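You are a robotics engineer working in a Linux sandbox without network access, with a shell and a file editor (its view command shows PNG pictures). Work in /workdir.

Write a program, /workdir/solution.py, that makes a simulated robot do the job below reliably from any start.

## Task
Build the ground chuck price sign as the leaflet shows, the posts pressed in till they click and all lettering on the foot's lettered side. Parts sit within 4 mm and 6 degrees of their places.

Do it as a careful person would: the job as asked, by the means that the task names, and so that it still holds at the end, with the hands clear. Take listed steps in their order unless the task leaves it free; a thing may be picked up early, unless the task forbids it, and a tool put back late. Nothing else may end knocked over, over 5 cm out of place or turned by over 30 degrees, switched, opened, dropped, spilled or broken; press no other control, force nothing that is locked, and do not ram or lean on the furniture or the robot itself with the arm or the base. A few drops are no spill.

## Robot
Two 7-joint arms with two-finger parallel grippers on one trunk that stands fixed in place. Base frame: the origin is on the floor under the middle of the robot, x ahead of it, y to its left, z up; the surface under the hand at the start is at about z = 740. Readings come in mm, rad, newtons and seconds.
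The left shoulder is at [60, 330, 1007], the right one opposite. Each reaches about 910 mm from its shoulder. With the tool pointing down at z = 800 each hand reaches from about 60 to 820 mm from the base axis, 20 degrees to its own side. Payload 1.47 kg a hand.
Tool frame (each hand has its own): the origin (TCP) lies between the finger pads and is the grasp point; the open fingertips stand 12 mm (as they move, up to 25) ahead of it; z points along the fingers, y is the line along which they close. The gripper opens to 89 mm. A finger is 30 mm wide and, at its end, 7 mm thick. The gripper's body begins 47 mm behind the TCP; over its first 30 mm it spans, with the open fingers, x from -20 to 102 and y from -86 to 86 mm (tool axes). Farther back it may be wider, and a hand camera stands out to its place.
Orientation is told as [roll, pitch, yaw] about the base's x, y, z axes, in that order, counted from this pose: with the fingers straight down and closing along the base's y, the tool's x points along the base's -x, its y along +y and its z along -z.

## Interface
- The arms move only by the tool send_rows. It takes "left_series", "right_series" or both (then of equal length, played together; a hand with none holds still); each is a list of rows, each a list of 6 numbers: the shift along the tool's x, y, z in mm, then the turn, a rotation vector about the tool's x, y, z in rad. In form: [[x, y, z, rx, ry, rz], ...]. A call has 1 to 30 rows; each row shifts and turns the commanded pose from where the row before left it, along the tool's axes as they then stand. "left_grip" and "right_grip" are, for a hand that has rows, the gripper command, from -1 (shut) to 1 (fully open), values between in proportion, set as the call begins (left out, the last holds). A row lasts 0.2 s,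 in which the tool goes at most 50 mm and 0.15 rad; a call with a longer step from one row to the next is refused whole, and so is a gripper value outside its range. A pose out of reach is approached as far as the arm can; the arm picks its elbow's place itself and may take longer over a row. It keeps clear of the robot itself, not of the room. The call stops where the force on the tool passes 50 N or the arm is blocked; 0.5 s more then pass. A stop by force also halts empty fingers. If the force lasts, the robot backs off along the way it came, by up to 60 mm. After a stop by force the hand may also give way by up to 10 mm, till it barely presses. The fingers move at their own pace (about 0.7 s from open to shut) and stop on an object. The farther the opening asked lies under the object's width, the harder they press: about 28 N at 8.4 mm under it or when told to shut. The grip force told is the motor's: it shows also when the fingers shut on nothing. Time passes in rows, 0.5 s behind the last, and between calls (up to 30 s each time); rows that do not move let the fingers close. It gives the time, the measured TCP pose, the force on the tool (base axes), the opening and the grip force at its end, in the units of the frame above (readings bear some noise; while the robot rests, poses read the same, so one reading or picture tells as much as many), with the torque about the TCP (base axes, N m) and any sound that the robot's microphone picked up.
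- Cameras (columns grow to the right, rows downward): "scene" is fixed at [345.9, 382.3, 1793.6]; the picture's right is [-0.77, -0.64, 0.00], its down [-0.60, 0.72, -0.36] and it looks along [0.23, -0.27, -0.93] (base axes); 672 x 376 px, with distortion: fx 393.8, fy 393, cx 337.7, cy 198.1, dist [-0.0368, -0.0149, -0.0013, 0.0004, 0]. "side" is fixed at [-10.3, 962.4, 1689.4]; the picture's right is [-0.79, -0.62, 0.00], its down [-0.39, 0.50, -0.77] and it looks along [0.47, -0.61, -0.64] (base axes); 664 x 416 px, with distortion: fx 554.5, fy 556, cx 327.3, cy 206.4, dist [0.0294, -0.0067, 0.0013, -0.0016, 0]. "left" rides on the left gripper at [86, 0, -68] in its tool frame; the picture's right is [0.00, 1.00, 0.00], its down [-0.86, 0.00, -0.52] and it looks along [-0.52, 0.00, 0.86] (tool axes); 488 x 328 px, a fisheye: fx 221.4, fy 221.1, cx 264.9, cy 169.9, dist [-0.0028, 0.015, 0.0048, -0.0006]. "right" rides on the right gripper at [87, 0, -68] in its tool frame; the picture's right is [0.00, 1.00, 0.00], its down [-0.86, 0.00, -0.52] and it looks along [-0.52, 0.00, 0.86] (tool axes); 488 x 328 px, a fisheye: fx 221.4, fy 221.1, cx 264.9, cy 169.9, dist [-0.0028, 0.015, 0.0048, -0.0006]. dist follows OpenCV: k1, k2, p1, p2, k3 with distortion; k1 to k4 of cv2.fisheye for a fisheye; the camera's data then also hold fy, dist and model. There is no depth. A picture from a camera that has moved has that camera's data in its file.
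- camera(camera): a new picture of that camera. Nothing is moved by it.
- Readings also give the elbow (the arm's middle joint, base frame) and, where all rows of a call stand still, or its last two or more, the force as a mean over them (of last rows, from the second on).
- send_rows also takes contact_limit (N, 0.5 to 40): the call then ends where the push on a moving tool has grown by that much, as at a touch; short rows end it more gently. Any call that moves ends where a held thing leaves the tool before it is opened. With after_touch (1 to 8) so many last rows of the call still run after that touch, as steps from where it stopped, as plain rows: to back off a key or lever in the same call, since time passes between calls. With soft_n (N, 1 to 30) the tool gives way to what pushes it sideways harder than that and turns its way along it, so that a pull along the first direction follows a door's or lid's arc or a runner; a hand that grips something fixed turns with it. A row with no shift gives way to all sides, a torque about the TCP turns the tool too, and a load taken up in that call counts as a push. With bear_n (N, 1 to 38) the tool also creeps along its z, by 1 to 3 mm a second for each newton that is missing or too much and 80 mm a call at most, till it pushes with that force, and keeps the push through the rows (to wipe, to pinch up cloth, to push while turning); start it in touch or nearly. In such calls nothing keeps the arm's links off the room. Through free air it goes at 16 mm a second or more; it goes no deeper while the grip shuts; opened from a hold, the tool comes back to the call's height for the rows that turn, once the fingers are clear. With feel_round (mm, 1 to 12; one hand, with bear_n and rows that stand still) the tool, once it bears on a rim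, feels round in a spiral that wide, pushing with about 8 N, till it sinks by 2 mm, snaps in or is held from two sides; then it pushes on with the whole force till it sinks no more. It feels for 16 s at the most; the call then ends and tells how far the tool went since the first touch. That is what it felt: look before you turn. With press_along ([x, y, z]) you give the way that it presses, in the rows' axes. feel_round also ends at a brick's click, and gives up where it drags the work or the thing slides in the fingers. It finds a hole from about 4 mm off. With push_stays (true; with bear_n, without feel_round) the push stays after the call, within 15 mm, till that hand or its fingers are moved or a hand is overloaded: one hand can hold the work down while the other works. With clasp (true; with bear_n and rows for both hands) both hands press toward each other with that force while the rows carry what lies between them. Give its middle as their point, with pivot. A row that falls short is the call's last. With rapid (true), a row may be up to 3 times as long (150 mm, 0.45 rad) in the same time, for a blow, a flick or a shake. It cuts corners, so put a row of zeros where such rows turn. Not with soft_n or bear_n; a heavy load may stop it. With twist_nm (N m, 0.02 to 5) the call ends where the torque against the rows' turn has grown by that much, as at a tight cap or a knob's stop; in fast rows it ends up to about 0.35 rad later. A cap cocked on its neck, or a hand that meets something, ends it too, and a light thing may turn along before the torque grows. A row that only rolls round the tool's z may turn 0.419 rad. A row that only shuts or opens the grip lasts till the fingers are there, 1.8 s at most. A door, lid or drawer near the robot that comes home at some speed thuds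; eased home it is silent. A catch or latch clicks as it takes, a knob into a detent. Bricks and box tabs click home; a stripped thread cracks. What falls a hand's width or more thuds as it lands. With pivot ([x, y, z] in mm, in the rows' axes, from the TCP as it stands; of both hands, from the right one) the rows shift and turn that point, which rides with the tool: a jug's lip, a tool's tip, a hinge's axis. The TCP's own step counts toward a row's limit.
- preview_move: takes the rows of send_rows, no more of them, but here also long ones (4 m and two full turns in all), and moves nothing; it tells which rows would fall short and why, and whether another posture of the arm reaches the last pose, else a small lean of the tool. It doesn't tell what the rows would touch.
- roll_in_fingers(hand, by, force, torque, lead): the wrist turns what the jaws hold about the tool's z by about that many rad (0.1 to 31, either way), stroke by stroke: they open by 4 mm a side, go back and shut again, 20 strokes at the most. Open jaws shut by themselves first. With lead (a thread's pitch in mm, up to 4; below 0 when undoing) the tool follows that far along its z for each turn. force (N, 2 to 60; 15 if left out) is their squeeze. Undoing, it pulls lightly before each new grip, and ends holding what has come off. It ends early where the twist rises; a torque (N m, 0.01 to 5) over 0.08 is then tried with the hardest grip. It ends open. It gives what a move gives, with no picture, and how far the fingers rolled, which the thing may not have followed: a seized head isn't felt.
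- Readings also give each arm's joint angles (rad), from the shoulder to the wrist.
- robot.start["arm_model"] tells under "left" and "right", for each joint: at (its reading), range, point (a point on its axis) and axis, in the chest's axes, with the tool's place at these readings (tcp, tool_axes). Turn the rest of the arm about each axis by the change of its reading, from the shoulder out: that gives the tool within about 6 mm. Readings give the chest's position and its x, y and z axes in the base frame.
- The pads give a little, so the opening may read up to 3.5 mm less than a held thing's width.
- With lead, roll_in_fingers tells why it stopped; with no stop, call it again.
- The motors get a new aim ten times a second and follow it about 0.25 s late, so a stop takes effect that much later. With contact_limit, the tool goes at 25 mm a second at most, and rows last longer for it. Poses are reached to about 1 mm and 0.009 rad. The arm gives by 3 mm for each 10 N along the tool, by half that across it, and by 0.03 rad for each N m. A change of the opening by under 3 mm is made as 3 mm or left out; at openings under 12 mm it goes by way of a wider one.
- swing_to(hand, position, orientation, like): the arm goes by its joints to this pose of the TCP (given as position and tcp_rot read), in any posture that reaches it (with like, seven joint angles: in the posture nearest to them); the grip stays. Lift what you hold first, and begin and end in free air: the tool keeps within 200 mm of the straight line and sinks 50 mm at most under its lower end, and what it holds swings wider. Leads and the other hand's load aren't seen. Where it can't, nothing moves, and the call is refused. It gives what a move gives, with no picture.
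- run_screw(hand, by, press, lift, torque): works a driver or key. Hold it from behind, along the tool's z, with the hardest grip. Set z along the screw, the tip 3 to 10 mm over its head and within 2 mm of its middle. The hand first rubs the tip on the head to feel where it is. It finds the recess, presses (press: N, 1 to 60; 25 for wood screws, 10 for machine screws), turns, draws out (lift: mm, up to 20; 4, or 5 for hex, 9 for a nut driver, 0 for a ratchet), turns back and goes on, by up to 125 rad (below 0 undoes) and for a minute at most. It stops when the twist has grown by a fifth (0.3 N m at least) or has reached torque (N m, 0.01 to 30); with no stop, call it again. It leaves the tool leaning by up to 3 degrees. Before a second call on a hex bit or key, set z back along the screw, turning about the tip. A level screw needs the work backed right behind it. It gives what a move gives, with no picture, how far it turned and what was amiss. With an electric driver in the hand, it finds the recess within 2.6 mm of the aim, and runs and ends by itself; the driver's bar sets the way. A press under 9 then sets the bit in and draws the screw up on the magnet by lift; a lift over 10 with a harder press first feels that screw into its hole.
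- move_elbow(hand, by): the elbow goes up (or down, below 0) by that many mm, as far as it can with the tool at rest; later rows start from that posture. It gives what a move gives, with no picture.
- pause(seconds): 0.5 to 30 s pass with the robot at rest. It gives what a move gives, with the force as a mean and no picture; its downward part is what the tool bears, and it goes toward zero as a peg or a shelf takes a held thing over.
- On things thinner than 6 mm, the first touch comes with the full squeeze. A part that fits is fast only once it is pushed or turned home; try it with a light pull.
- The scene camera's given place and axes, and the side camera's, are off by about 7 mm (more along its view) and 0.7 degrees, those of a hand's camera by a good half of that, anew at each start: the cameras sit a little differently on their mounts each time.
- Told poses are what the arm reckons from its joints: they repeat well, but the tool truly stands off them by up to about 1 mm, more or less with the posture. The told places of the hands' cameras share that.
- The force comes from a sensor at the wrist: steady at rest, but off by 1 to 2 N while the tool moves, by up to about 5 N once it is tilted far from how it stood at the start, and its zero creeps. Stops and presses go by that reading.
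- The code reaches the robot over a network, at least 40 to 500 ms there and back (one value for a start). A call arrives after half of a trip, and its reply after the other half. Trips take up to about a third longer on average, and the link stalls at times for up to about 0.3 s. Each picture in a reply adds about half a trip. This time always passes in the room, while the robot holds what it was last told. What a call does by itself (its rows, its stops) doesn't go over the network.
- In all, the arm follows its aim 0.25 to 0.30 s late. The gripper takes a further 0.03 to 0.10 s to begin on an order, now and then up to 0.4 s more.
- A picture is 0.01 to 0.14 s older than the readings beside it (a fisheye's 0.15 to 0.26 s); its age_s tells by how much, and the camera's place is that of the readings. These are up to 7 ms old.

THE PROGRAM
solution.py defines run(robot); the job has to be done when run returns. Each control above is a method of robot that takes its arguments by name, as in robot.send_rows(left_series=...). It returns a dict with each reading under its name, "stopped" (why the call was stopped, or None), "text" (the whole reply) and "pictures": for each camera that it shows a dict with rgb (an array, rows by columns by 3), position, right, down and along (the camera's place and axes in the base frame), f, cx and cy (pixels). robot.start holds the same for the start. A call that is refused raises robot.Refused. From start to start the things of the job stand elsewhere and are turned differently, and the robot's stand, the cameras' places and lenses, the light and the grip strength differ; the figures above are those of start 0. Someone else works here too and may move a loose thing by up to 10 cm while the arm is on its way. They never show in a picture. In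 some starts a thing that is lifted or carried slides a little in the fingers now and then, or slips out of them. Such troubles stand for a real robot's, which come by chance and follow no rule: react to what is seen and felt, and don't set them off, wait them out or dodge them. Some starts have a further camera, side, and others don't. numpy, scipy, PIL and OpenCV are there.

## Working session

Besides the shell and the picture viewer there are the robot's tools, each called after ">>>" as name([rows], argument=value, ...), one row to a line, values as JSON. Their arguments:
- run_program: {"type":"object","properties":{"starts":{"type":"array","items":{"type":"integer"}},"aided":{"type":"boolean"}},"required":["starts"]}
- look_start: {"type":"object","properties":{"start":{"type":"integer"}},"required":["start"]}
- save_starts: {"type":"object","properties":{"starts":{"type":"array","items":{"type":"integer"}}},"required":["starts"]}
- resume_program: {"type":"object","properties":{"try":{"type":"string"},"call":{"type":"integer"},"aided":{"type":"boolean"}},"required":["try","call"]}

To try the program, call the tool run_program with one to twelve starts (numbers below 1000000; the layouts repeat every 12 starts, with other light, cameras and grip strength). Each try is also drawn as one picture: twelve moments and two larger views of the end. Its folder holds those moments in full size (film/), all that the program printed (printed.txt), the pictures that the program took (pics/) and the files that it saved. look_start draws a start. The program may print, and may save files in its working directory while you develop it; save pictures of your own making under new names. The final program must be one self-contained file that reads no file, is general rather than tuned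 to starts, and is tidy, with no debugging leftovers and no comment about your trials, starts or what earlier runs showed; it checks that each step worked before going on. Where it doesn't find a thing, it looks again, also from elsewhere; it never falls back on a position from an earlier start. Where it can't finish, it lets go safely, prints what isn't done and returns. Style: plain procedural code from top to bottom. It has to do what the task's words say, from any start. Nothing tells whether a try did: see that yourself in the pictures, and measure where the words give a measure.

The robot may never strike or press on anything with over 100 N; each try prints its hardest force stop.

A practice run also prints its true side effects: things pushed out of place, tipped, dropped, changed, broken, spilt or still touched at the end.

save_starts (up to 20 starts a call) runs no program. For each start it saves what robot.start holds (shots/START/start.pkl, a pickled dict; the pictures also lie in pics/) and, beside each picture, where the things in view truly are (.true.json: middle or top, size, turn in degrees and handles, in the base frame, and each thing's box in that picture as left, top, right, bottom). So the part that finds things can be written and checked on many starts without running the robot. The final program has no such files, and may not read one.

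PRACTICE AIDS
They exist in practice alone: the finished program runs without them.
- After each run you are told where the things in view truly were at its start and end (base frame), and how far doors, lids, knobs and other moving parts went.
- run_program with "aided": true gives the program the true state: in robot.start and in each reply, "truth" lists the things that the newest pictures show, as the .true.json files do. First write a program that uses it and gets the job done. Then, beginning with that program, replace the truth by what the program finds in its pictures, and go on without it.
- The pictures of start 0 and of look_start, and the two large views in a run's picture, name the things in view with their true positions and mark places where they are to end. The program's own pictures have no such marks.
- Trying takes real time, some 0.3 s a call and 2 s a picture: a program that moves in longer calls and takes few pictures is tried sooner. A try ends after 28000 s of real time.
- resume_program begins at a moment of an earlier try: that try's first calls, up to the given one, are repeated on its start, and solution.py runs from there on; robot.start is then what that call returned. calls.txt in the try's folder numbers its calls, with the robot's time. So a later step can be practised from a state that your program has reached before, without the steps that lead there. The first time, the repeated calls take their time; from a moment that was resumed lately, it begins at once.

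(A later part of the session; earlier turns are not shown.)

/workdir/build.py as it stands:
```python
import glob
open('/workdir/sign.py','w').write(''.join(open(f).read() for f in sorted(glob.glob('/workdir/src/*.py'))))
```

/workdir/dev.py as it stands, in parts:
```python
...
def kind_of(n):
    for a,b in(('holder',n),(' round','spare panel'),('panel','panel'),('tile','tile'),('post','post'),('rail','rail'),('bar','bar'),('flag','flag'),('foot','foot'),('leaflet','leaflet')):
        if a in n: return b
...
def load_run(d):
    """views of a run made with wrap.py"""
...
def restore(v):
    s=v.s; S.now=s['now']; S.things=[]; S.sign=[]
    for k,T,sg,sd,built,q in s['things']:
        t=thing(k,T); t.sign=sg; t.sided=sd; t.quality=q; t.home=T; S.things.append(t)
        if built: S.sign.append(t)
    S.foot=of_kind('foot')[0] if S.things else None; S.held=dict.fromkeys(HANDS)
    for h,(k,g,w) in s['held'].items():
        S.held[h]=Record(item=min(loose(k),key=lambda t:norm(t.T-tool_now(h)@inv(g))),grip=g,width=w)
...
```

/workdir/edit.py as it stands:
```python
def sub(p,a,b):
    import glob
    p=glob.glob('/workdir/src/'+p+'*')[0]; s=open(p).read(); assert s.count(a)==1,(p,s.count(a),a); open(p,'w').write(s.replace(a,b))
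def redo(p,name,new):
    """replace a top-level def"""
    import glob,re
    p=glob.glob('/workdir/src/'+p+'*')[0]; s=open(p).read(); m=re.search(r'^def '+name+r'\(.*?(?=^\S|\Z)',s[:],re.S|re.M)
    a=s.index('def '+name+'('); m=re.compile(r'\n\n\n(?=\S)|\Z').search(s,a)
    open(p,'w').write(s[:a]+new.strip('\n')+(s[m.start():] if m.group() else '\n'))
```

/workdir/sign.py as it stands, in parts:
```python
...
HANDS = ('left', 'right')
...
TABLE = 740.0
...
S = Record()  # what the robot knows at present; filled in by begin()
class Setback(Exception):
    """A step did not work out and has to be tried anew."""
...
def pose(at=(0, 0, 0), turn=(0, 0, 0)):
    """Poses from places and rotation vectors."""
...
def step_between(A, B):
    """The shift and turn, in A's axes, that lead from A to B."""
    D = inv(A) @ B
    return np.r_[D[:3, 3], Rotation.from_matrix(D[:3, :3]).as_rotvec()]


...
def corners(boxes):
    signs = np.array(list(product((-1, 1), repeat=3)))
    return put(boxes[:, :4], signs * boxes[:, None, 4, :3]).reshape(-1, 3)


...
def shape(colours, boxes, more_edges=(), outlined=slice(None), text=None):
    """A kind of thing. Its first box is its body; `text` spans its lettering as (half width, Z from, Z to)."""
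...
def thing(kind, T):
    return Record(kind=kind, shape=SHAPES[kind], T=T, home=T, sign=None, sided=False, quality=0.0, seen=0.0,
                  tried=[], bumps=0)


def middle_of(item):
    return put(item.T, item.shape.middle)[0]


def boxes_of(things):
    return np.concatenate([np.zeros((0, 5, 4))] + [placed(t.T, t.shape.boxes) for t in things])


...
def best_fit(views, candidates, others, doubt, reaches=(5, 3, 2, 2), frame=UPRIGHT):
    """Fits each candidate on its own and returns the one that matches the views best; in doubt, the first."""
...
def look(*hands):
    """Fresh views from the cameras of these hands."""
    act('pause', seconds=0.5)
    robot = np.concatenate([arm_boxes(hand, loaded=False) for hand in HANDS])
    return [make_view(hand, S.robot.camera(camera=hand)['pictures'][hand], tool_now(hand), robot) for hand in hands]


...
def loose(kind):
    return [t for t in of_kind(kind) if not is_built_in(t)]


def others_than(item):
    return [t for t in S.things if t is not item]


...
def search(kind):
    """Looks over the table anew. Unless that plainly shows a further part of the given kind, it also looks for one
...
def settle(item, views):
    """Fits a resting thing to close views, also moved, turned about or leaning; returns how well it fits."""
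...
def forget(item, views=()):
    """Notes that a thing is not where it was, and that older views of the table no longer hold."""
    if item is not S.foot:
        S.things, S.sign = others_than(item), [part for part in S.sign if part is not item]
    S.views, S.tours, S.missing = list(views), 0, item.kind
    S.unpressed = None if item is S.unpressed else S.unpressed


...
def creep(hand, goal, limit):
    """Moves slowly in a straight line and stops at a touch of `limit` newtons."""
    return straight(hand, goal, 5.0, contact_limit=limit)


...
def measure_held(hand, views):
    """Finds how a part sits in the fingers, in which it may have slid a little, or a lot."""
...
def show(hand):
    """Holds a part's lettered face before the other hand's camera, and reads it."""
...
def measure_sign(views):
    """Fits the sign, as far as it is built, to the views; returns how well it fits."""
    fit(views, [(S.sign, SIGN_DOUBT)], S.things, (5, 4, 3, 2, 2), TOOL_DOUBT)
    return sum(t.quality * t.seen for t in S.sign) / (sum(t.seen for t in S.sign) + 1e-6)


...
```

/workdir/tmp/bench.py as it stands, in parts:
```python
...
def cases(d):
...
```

```bash
cd /workdir && W=400 ./lg 033_start60 | awk '/INJECT drop bar/{f=1} f' | grep -v -E "^ *@ view|# [0-9]+ swing|< settle|ink |stock|^> examine|< examine None|^ *> (measure|watch)|< measure_sign|sign foot" | sed -E 's/stopped in row.*/STOP/; s/truth cross bar//; s/contact_limit/cl/' | grep -v -E "send_ .* n1 *$" | cut -c1-125 | head -75
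```

```text
 INJECT drop bar [616.0, 105.7, 987.0]
< put_in SETBACK the bar slipped out of the left hand
> check_seat
 seat? bar False q0.11 [-1.23 -0.02 -0.37 0.02 -0.11 -0.09]
 seat? bar False q0.09 [-1.03 0.26 11.96 -0.04 -0.63 0.92]
< check_seat SETBACK the bar is not in its seat
  est-true [0.71 0.68 9.54] yaw -84.0 tilt 180 est yaw -84.1 tilt 0.6
< plan_pick {cost=8.76 hand=right width=27.00 spare=14.00} <bar [652.71 104.68 778.54] q0.59> cpu0.7
> pick_up <bar [652.71 104.68 778.54] q0.59> {cost=8.76 hand=right width=27.00 spare=14.00}
 # 1546 send_ r [666.4 -40. 781.5] F [0.1 0.6 0.] gap 41.0 n15 cl=6 
 # 1548 send_ r [665.4 -39.4 851.2] F [0.2 0.6 -1.3] gap 26.9 n14 cl=20 
< pick_up None <bar [649.97 105.68 847.46] q0.59> cpu0.1
> put_in right {cost=0.52 spare=14.00}
 < watch True cpu0.3
 < measure_held 0.48 cpu0.1
  est-true [-0.26 0.86 9.33] yaw -90.0 tilt 179 est yaw -89.9 tilt 0.4
 # 1561 send_ r [608.8 -44.7 941.3] F [-0.3 0.6 -1.2] gap 26.9 n7 cl=8 
 < measure_held 0.39 cpu0.1
  est-true [0.13 -0.18 9.] yaw -90.0 tilt 180 est yaw -88.6 tilt 0.2
 # 1565 send_ r [606.3 -45.1 941.1] F [-0.3 0.4 -1.4] gap 26.9 n1 cl=8 
 # 1566 send_ r [606.7 -44.5 930.7] F [-0.5 0.2 0.2] gap 26.9 n5 cl=8 STOP
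 # 1568 send_ r [605.8 -44.4 943.7] F [-0.3 0.3 -1.5] gap 26.9 n1 cl=8 
 < measure_held 0.37 cpu1.2
  est-true [-0.31 0.33 8.58] yaw -91.0 tilt 179 est yaw -90.2 tilt 0.6
 # 1572 send_ r [608.3 -45.1 940.4] F [-0.4 0.5 -1.4] gap 26.9 n1 cl=8 
 # 1573 send_ r [609.2 -45. 930.5] F [-0.3 0.1 0.3] gap 26.9 n5 cl=11 STOP
 # 1575 send_ r [608.1 -44.6 942.4] F [-0.5 0.4 -1.8] gap 26.9 n1 cl=8 
 < measure_held 0.40 cpu0.1
  est-true [0.53 0.15 8.88] yaw -90.0 tilt 179 est yaw -89.3 tilt 0.7
 # 1579 send_ r [607.2 -45.7 940.4] F [-0.1 0.5 -1.6] gap 26.9 n1 cl=8 
 # 1580 send_ r [607.1 -44. 930.2] F [-0.4 0.3 0.] gap 26.9 n5 cl=13 STOP
 # 1582 send_ r [605.3 -45.2 941.6] F [-0.1 0.6 -1.3] gap 26.9 n1 cl=8 
 < measure_held 0.42 cpu0.1
  est-true [-0.66 0.86 8.78] yaw -91.0 tilt 179 est yaw -90.3 tilt 0.6
 # 1586 send_ r [607. -45. 939.7] F [-0.4 0.7 -1.3] gap 26.9 n1 cl=8 
 # 1587 send_ r [607.1 -43.9 929.9] F [-0.4 0.9 0.1] gap 26.9 n5 cl=13 STOP
 # 1589 send_ r [607.9 -45. 941.5] F [-0.3 0.6 -1.7] gap 26.9 n1 cl=8 
 < measure_held 0.41 cpu0.1
  est-true [-0.38 0.24 8.33] yaw -90.0 tilt 179 est yaw -89.1 tilt 0.7
 # 1593 send_ r [606.5 -46.9 939.5] F [0. 0.6 -1.3] gap 26.9 n1 cl=8 
 # 1594 send_ r [606.8 -46.8 929.3] F [-0.5 0.7 0.1] gap 26.9 n5 cl=13 STOP
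 # 1596 send_ r [605.8 -45.3 941.2] F [-0.6 0.5 -1.4] gap 26.9 n1 cl=8 
 < measure_held 0.40 cpu0.1
  est-true [0.6 0.78 8.38] yaw -90.0 tilt 179 est yaw -89.6 tilt 0.8
 # 1600 send_ r [605.7 -43.3 939.4] F [-0.4 0.7 -1.2] gap 26.9 n1 cl=8 
 # 1601 send_ r [606.6 -43.1 929.2] F [-0.6 0.4 0.2] gap 26.9 n5 cl=13 STOP
 # 1603 send_ r [606.1 -44.7 973.5] F [-0.4 0.6 -1.7] gap 26.9 n2 
< put_in SETBACK the bar did not go in
> put_in right {cost=0.88 spare=14.00}
 < watch True cpu0.3
 < measure_held 0.20 cpu1.3
  est-true [11.88 18.54 71.17] yaw -83.0 tilt 149 est yaw -88.4 tilt 0.7
 # 1651 send_ r [608. -47.2 945.8] F [-6.1 0.2 3.3] gap 28.5 n7 cl=8 
 < measure_held 0.25 cpu1.2
  est-true [25.84 8.26 53.41] yaw -78.0 tilt 160 est yaw -89.8 tilt 0.9
 # 1655 send_ r [607.1 -45.1 941.1] F [-5.7 0.3 4.4] gap 28.9 n2 cl=8 
 # 1656 send_ r [607.1 -44.4 934.9] F [-1. 1.2 -0.8] gap 28.9 n6 cl=8 STOP
 # 1658 send_ r [606.3 -45.4 940.9] F [-1.2 1. -0.8] gap 28.5 n1 cl=8 
 < measure_held 0.26 cpu1.2
  est-true [26.1 10.74 -21.13] yaw -78.0 tilt 160 est yaw -90.2 tilt 30.8
< put_in SETBACK the bar has slid in the fingers
 # 1662 send_ r [606.8 -44.9 1001.6] F [-0.5 0.9 -1.5] gap 28.5 n13 cl=12 
> put_in right {cost=0.30 spare=14.00}
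 < watch True cpu0.3
 < measure_held 0.19 cpu1.2
  est-true [8.94 62.16 109.52] yaw -81.0 tilt 130 est yaw -88.2 tilt 0.9
 # 1670 send_ r [611.4 -62.7 927.5] F [-11.6 0.5 5.1] gap 28.1 n7 cl=8 
< put_in SETBACK the sign is not where it was
 # 1674 send_ r [609.5 -94.2 972.4] F [-9.4 2.8 -2.5] gap 28.1 n12 cl=12 
> put_in right {cost=0.42 spare=14.00}
 < watch True cpu0.3
 < measure_held 0.18 cpu1.2
  est-true [11.8 214.51 115.93] yaw 81.0 tilt 53 est yaw -90.0 tilt 0.8
 # 1719 send_ r [611.2 -67. 931.3] F [-1.6 1.7 -0.7] gap 29.2 n7 cl=8 STOP
 < measure_held 0.20 cpu1.2
```

```bash
cd /workdir && sed -n '/^def measure_sign/,/^def views_of_sign/p' sign.py; grep -n -A3 "^def head_over_heels" sign.py; W=400 ./lg 033_start60 | awk '/INJECT drop bar/{f=1} f' | grep -E "@ view|< settle|< measure_held|^> put_in|^> examine" | head -60 | sed -E 's/ call [0-9]+//; s/@ view/v/; s/cpu.*//; s/<bar.*//' | tr '\n' ' ' | cut -c1-1200
python - <<'EOF'
import glob,re,collections,numpy as np
Q=collections.defaultdict(list)
for f in glob.glob('/workdir/runs/0[23]*/log.txt'):
    if f.split('/')[3][:3]<'022': continue
    L=open(f).read().split('\n'); inside=False
    for i,l in enumerate(L):
        s=l.strip()
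        if s.startswith('> put_in'): inside=True
        if s.startswith('< put_in'): inside=False
        if inside and s.startswith('< measure_held') and 'truth' in L[i+1]:
            m=re.search(r'truth (.*) est-true \[(.*?)\]',L[i+1]); e=np.linalg.norm([float(x) for x in m[2].split()])
            Q[m[1].split()[-1],e<5].append(float(s.split()[2]))
print()
for k,v in sorted(Q.items()): print(k,len(v),np.percentile(v,[0,2,10,50,100]).round(2))
EOF
```

```text
def measure_sign(views):
    """Fits the sign, as far as it is built, to the views; returns how well it fits."""
    fit(views, [(S.sign, SIGN_DOUBT)], S.things, (5, 4, 3, 2, 2), TOOL_DOUBT)
    return sum(t.quality * t.seen for t in S.sign) / (sum(t.seen for t in S.sign) + 1e-6)


def seated_pose(seat, height):
    return S.foot.T @ pose(height * Z) @ seat


def height_over(item, seat):
    return (inv(S.foot.T @ seat) @ item.T)[2, 3]


def take_aim(hand, plan):
    """Measures the sign and the held part with both cameras, and checks that the plan still holds."""
    views = look(*HANDS)
    if measure_sign(views) < 0.2:
        forget(S.foot)
        raise Setback('the sign is not where it was')
    measure_held(hand, views)
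    slide = step_between(plan.grip, S.held[hand].grip)
    if norm(slide[:3]) > 6 or norm(slide[3:]) > 0.12:
        raise Setback(f'the {S.held[hand].item.kind} has slid in the fingers')


def sign_front():
    """The level direction from the sign toward the robot."""
    return -S.foot.T[:3, 1] * np.sign(S.foot.T[0, 1])


def watch(hand, item, plan):
    """Brings the free hand's camera to where it sees the part enter its seat, across the sight of the other camera."""
    held, entry = S.held[hand], seated_pose(plan.seat, SEATS[item.kind][1] + 3)
    half = item.shape.boxes[0][4, :3]
    points = put(entry, np.array(list(product((-half[0], half[0]), (-half[1] - 4, half[1] + 4), (0, 12)))))
    lowered = np.concatenate([np.concatenate([link_boxes(hand, q[None])[0], placed(forward(hand, q[None])[0][0], load_boxes(hand))])
                              for q in (plan.inner, (plan.inner + plan.outer) / 2)])
    screens = np.concatenate([obstacles(), link_boxes(hand, plan.outer[None])[0], placed(entry @ held.grip, hand_boxes(held.width))])
    distances = (170, 260) if half[0] < 60 else (220, 300)
    along, front = S.foot.T[:3, 0], sign_front()
    along = along * np.sign(along @ S.arm[OTHER[hand]].points[1])
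    sights = [(2 * along + front + Z, 0.55), (-2 * along + front + Z, 0.55)] * int(abs(held.grip[0, 1]) > 0.5)
    return any(view_of([OTHER[hand]], points, facing, cone, distances, extra=lowered, screens=screens)
               for facing, cone in sights + [(2 * front + Z, 0.7), (front + Z, 1.2)])


def put_in(hand, plan):
    """Lowers the held part into its seat and lets it go there."""
    held, item = S.held[hand], S.held[hand].item
    entry = SEATS[item.kind][1]

    def tool_at(height, offset=(0, 0)):
        return seated_pose(pose([*offset, 0]) @ plan.seat, height) @ held.grip

    S.placing, S.clicks = Record(item=item, seat=plan.seat, has_fallen=True), 0
    travel(hand, plan.outer)
    watch(hand, item, plan)
    take_aim(hand, plan)
    straight(hand, tool_at(arrival(item.kind)), 20)
    for *offset, force in PROBES:
        creep(hand, tool_at(entry + 8), 8)
        take_aim(hand, plan)
        creep(hand, tool_at(entry + 6, offset), 8)
        creep(hand, tool_at(-6, offset), force)
        if height_over(item, plan.seat) < 4.5:
            break
        straight(hand, pose((entry + 8 - height_over(item, plan.seat)) * Z) @ tool_now(hand), 15)
    else:
        straight(hand, tool_at(arrival(item.kind)), 20)
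        held.misses += 1
        forget(S.foot)
        raise Setback(f'the {item.kind} did not go in')
    S.placing.has_fallen = False
    let_go(hand, plan.spare)
    shift(hand, arrival(item.kind) * Z, 25)
    if clearance(arm_boxes(hand), boxes_of([item])) < 12:
        get_clear(hand)


def views_of_sign(points, distances=(190, 280)):
1411:def head_over_heels(item):
1412-    return pose(item.shape.middle, np.pi * Y) @ pose(-item.shape.middle)
1413-
1414-
 v 280 left  v 281 right  v 282 left  v 283 left  v 284 left  v 285 left  v 286 left  v 287 left  v 288 left  v 289 left  v 290 left  v 291 left  v 292 right  v 293 right  v 294 right  v 295 right  v 296 right  v 297 right  v 298 right  v 299 right > examine   v 300 left  v 301 left  < settle 0.59   v 302 right > put_in right {cost=0.52 spare=14.00}  v 303 left  v 304 right  < measure_held 0.48   v 305 left  v 306 right  < measure_held 0.39   v 307 left  v 308 right  < measure_held 0.37   v 309 left  v 310 right  < measure_held 0.40   v 311 left  v 312 right  < measure_held 0.42   v 313 left  v 314 right  < measure_held 0.41   v 315 left  v 316 right  < measure_held 0.40   v 317 left  v 318 left  v 319 left  v 320 left  v 321 left  v 322 left  v 323 left  v 324 left > put_in right {cost=0.88 spare=14.00}  v 325 left  v 326 right  < measure_held 0.20   v 327 left 

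('bar', np.False_) 18 [0.18 0.18 0.19 0.24 0.48]
('bar', np.True_) 62 [0.4  0.41 0.45 0.48 0.69]
('flag', np.True_) 56 [0.62 0.74 0.77 0.82 0.88]
('panel', np.True_) 77 [0.53 0.54 0.56 0.63 0.72]
('post', np.False_) 1 [0.37 0.37 0.37 0.37 0.37]
('post', np.True_) 140 [0.24 0.38 0.47 0.64 0.88]
('rail', np.True_) 58 [0.41 0.43 0.47 0.53 0.67]
('tile', np.True_) 301 [0.57 0.63 0.69 0.76 0.87]
```

```bash
cd /workdir && cat > tmp/flipbar.py <<'EOF'
from dev import *
import sys,re,glob
sys.argv=sys.argv[:1]+['x','x']
sys.path.insert(0,'/workdir/tmp')
from bench import cases
for d in sorted(sum([glob.glob(f'/workdir/runs/{p}*') for p in ('033','028_start60','028_start58','021_start6','021_start55','019_start41','019_start46','019_start37','022_start7')],[])):
    C=[c for c in cases(d) if c['kind']=='bar'][:2]
    if not C: continue
    V=load_run(d)
    for c in C:
        views=[V[i] for i in c['views']]; restore(views[0]); S.views=views
        if not loose('bar'): continue
        it=min(loose('bar'),key=lambda t:norm(middle_of(t)-c['at'])); settle(it,views)
        T=[t for v in views for t in v.s['truth'] or [] if kind_of(t['name'])=='bar']
        b=it.shape.boxes[0][:3,3]; F=pose(b,np.pi*Y)@pose(-b)
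        q=[best_fit(views,[thing('bar',t)],others_than(it),(1,1,1,.01,.01,.01),(3,2,2)) for t in (it.T,it.T@F)]
        print(d.split('/')[-1],'true tilt',T and T[0]['tilt'],'est up %.2f'%it.T[2,2],'z %.0f'%middle_of(it)[2],' '.join('q%.2f/%d'%(x.quality,x.seen) for x in q),'flip low %.0f'%(corners(boxes_of([q[1]]))[:,2].min()-TABLE))
EOF
./py tmp/flipbar.py 2>&1 | tail -40
```

```text
019_start37 true tilt 0 est up 1.00 z 755 q0.53/220 q0.56/174 flip low -12
019_start37 true tilt 0 est up 1.00 z 755 q0.51/208 q0.61/163 flip low -12
019_start41 true tilt 0 est up 1.00 z 755 q0.55/207 q0.61/166 flip low -12
019_start41 true tilt 0 est up 1.00 z 755 q0.72/171 q0.82/121 flip low -12
019_start46 true tilt 0 est up 1.00 z 755 q0.54/200 q0.63/158 flip low -11
019_start46 true tilt 0 est up 1.00 z 755 q0.75/128 q0.84/88 flip low -11
021_start55 true tilt 0 est up 1.00 z 755 q0.55/202 q0.69/159 flip low -13
021_start60 true tilt 0 est up 1.00 z 755 q0.57/216 q0.63/171 flip low -12
021_start60 true tilt 148 est up 0.88 z 765 q0.47/296 q0.63/229 flip low -1
021_start62 true tilt 0 est up 1.00 z 755 q0.55/203 q0.60/157 flip low -13
021_start63 true tilt 0 est up 1.00 z 755 q0.53/219 q0.58/177 flip low -13
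021_start63 true tilt 0 est up 1.00 z 755 q0.59/166 q0.61/122 flip low -12
022_start72 true tilt 0 est up 1.00 z 755 q0.53/215 q0.63/172 flip low -11
022_start72 true tilt 0 est up 1.00 z 755 q0.58/154 q0.81/82 flip low -11
022_start73 true tilt 0 est up 1.00 z 755 q0.54/210 q0.72/167 flip low -13
022_start74 true tilt 0 est up 1.00 z 755 q0.54/216 q0.55/164 flip low -12
022_start75 true tilt 0 est up 1.00 z 755 q0.51/471 q0.57/352 flip low -12
022_start76 true tilt 0 est up 1.00 z 755 q0.47/326 q0.39/262 flip low -12
022_start77 true tilt 0 est up 1.00 z 755 q0.52/203 q0.53/163 flip low -12
022_start78 true tilt 0 est up 1.00 z 755 q0.59/215 q0.70/172 flip low -13
022_start79 true tilt 0 est up 1.00 z 755 q0.49/315 q0.44/254 flip low -11
028_start58 true tilt 0 est up 1.00 z 755 q0.53/205 q0.62/164 flip low -12
028_start58 true tilt 90 est up 0.00 z 753 q0.49/135 q0.54/139 flip low -0
028_start60 true tilt 0 est up 1.00 z 755 q0.59/216 q0.67/171 flip low -12
028_start60 true tilt 0 est up 1.00 z 755 q0.64/143 q0.75/99 flip low -12
033_start39 true tilt 0 est up 1.00 z 755 q0.51/318 q0.56/254 flip low -13
033_start42 true tilt 0 est up 1.00 z 755 q0.60/219 q0.70/175 flip low -13
033_start60 true tilt 0 est up 1.00 z 755 q0.59/216 q0.65/171 flip low -12
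033_start60 true tilt 180 est up 1.00 z 779 q0.61/71 q0.84/50 flip low 14
033_start63 true tilt 0 est up 1.00 z 755 q0.50/205 q0.61/163 flip low -13
033_start63 true tilt 90 est up 0.09 z 755 q0.45/414 q0.50/409 flip low -1
```

```bash
cd /workdir && cat > tmp/e39.py <<'EOF'
import sys; sys.path.insert(0,'/workdir')
from edit import *
redo('h_','take_aim','''
def take_aim(hand, plan):
    """Measures the sign and the held part with both cameras, and checks that the plan still holds.
    A poor match counts only on the first grips, and not for a post, whose shiny sides may hardly show."""
    held, item, views = S.held[hand], S.held[hand].item, look(*HANDS)
    if measure_sign(views) < 0.2:
        forget(S.foot)
        raise Setback('the sign is not where it was')
    if measure_held(hand, views) < 0.28 and item.kind != 'post' and len(item.tried) < 4:
        held.misses += 1
        raise Setback(f'the {item.kind} is not seen where it was gripped')
    slide = step_between(plan.grip, held.grip)
    if norm(slide[:3]) > 6 or norm(slide[3:]) > 0.12:
        raise Setback(f'the {item.kind} has slid in the fingers')
''')
EOF
python tmp/e39.py && python build.py && python tmp/lint.py && cp sign.py solution.py && cp sign.py tmp/final_v4.py && md5sum solution.py && diff tmp/cand_v4.py solution.py; python -c "import solution; print('imports ok')"
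python -c "print([30000+1201*k for k in range(12)])"
```

```text
unused []
S unset set() lines 2274 longest 139
9347f71e4998679762f11cfb895ef279  solution.py
1984,1985c1984,1986
<     """Measures the sign and the held part with both cameras, and checks that the plan still holds."""
<     views = look(*HANDS)
---
>     """Measures the sign and the held part with both cameras, and checks that the plan still holds.
>     A poor match counts only on the first grips, and not for a post, whose shiny sides may hardly show."""
>     held, item, views = S.held[hand], S.held[hand].item, look(*HANDS)
1989,1990c1990,1993
<     measure_held(hand, views)
<     slide = step_between(plan.grip, S.held[hand].grip)
---
>     if measure_held(hand, views) < 0.28 and item.kind != 'post' and len(item.tried) < 4:
>         held.misses += 1
>         raise Setback(f'the {item.kind} is not seen where it was gripped')
>     slide = step_between(plan.grip, held.grip)
1992c1995
<         raise Setback(f'the {S.held[hand].item.kind} has slid in the fingers')
---
>         raise Setback(f'the {item.kind} has slid in the fingers')
imports ok
[30000, 31201, 32402, 33603, 34804, 36005, 37206, 38407, 39608, 40809, 42010, 43211]
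```

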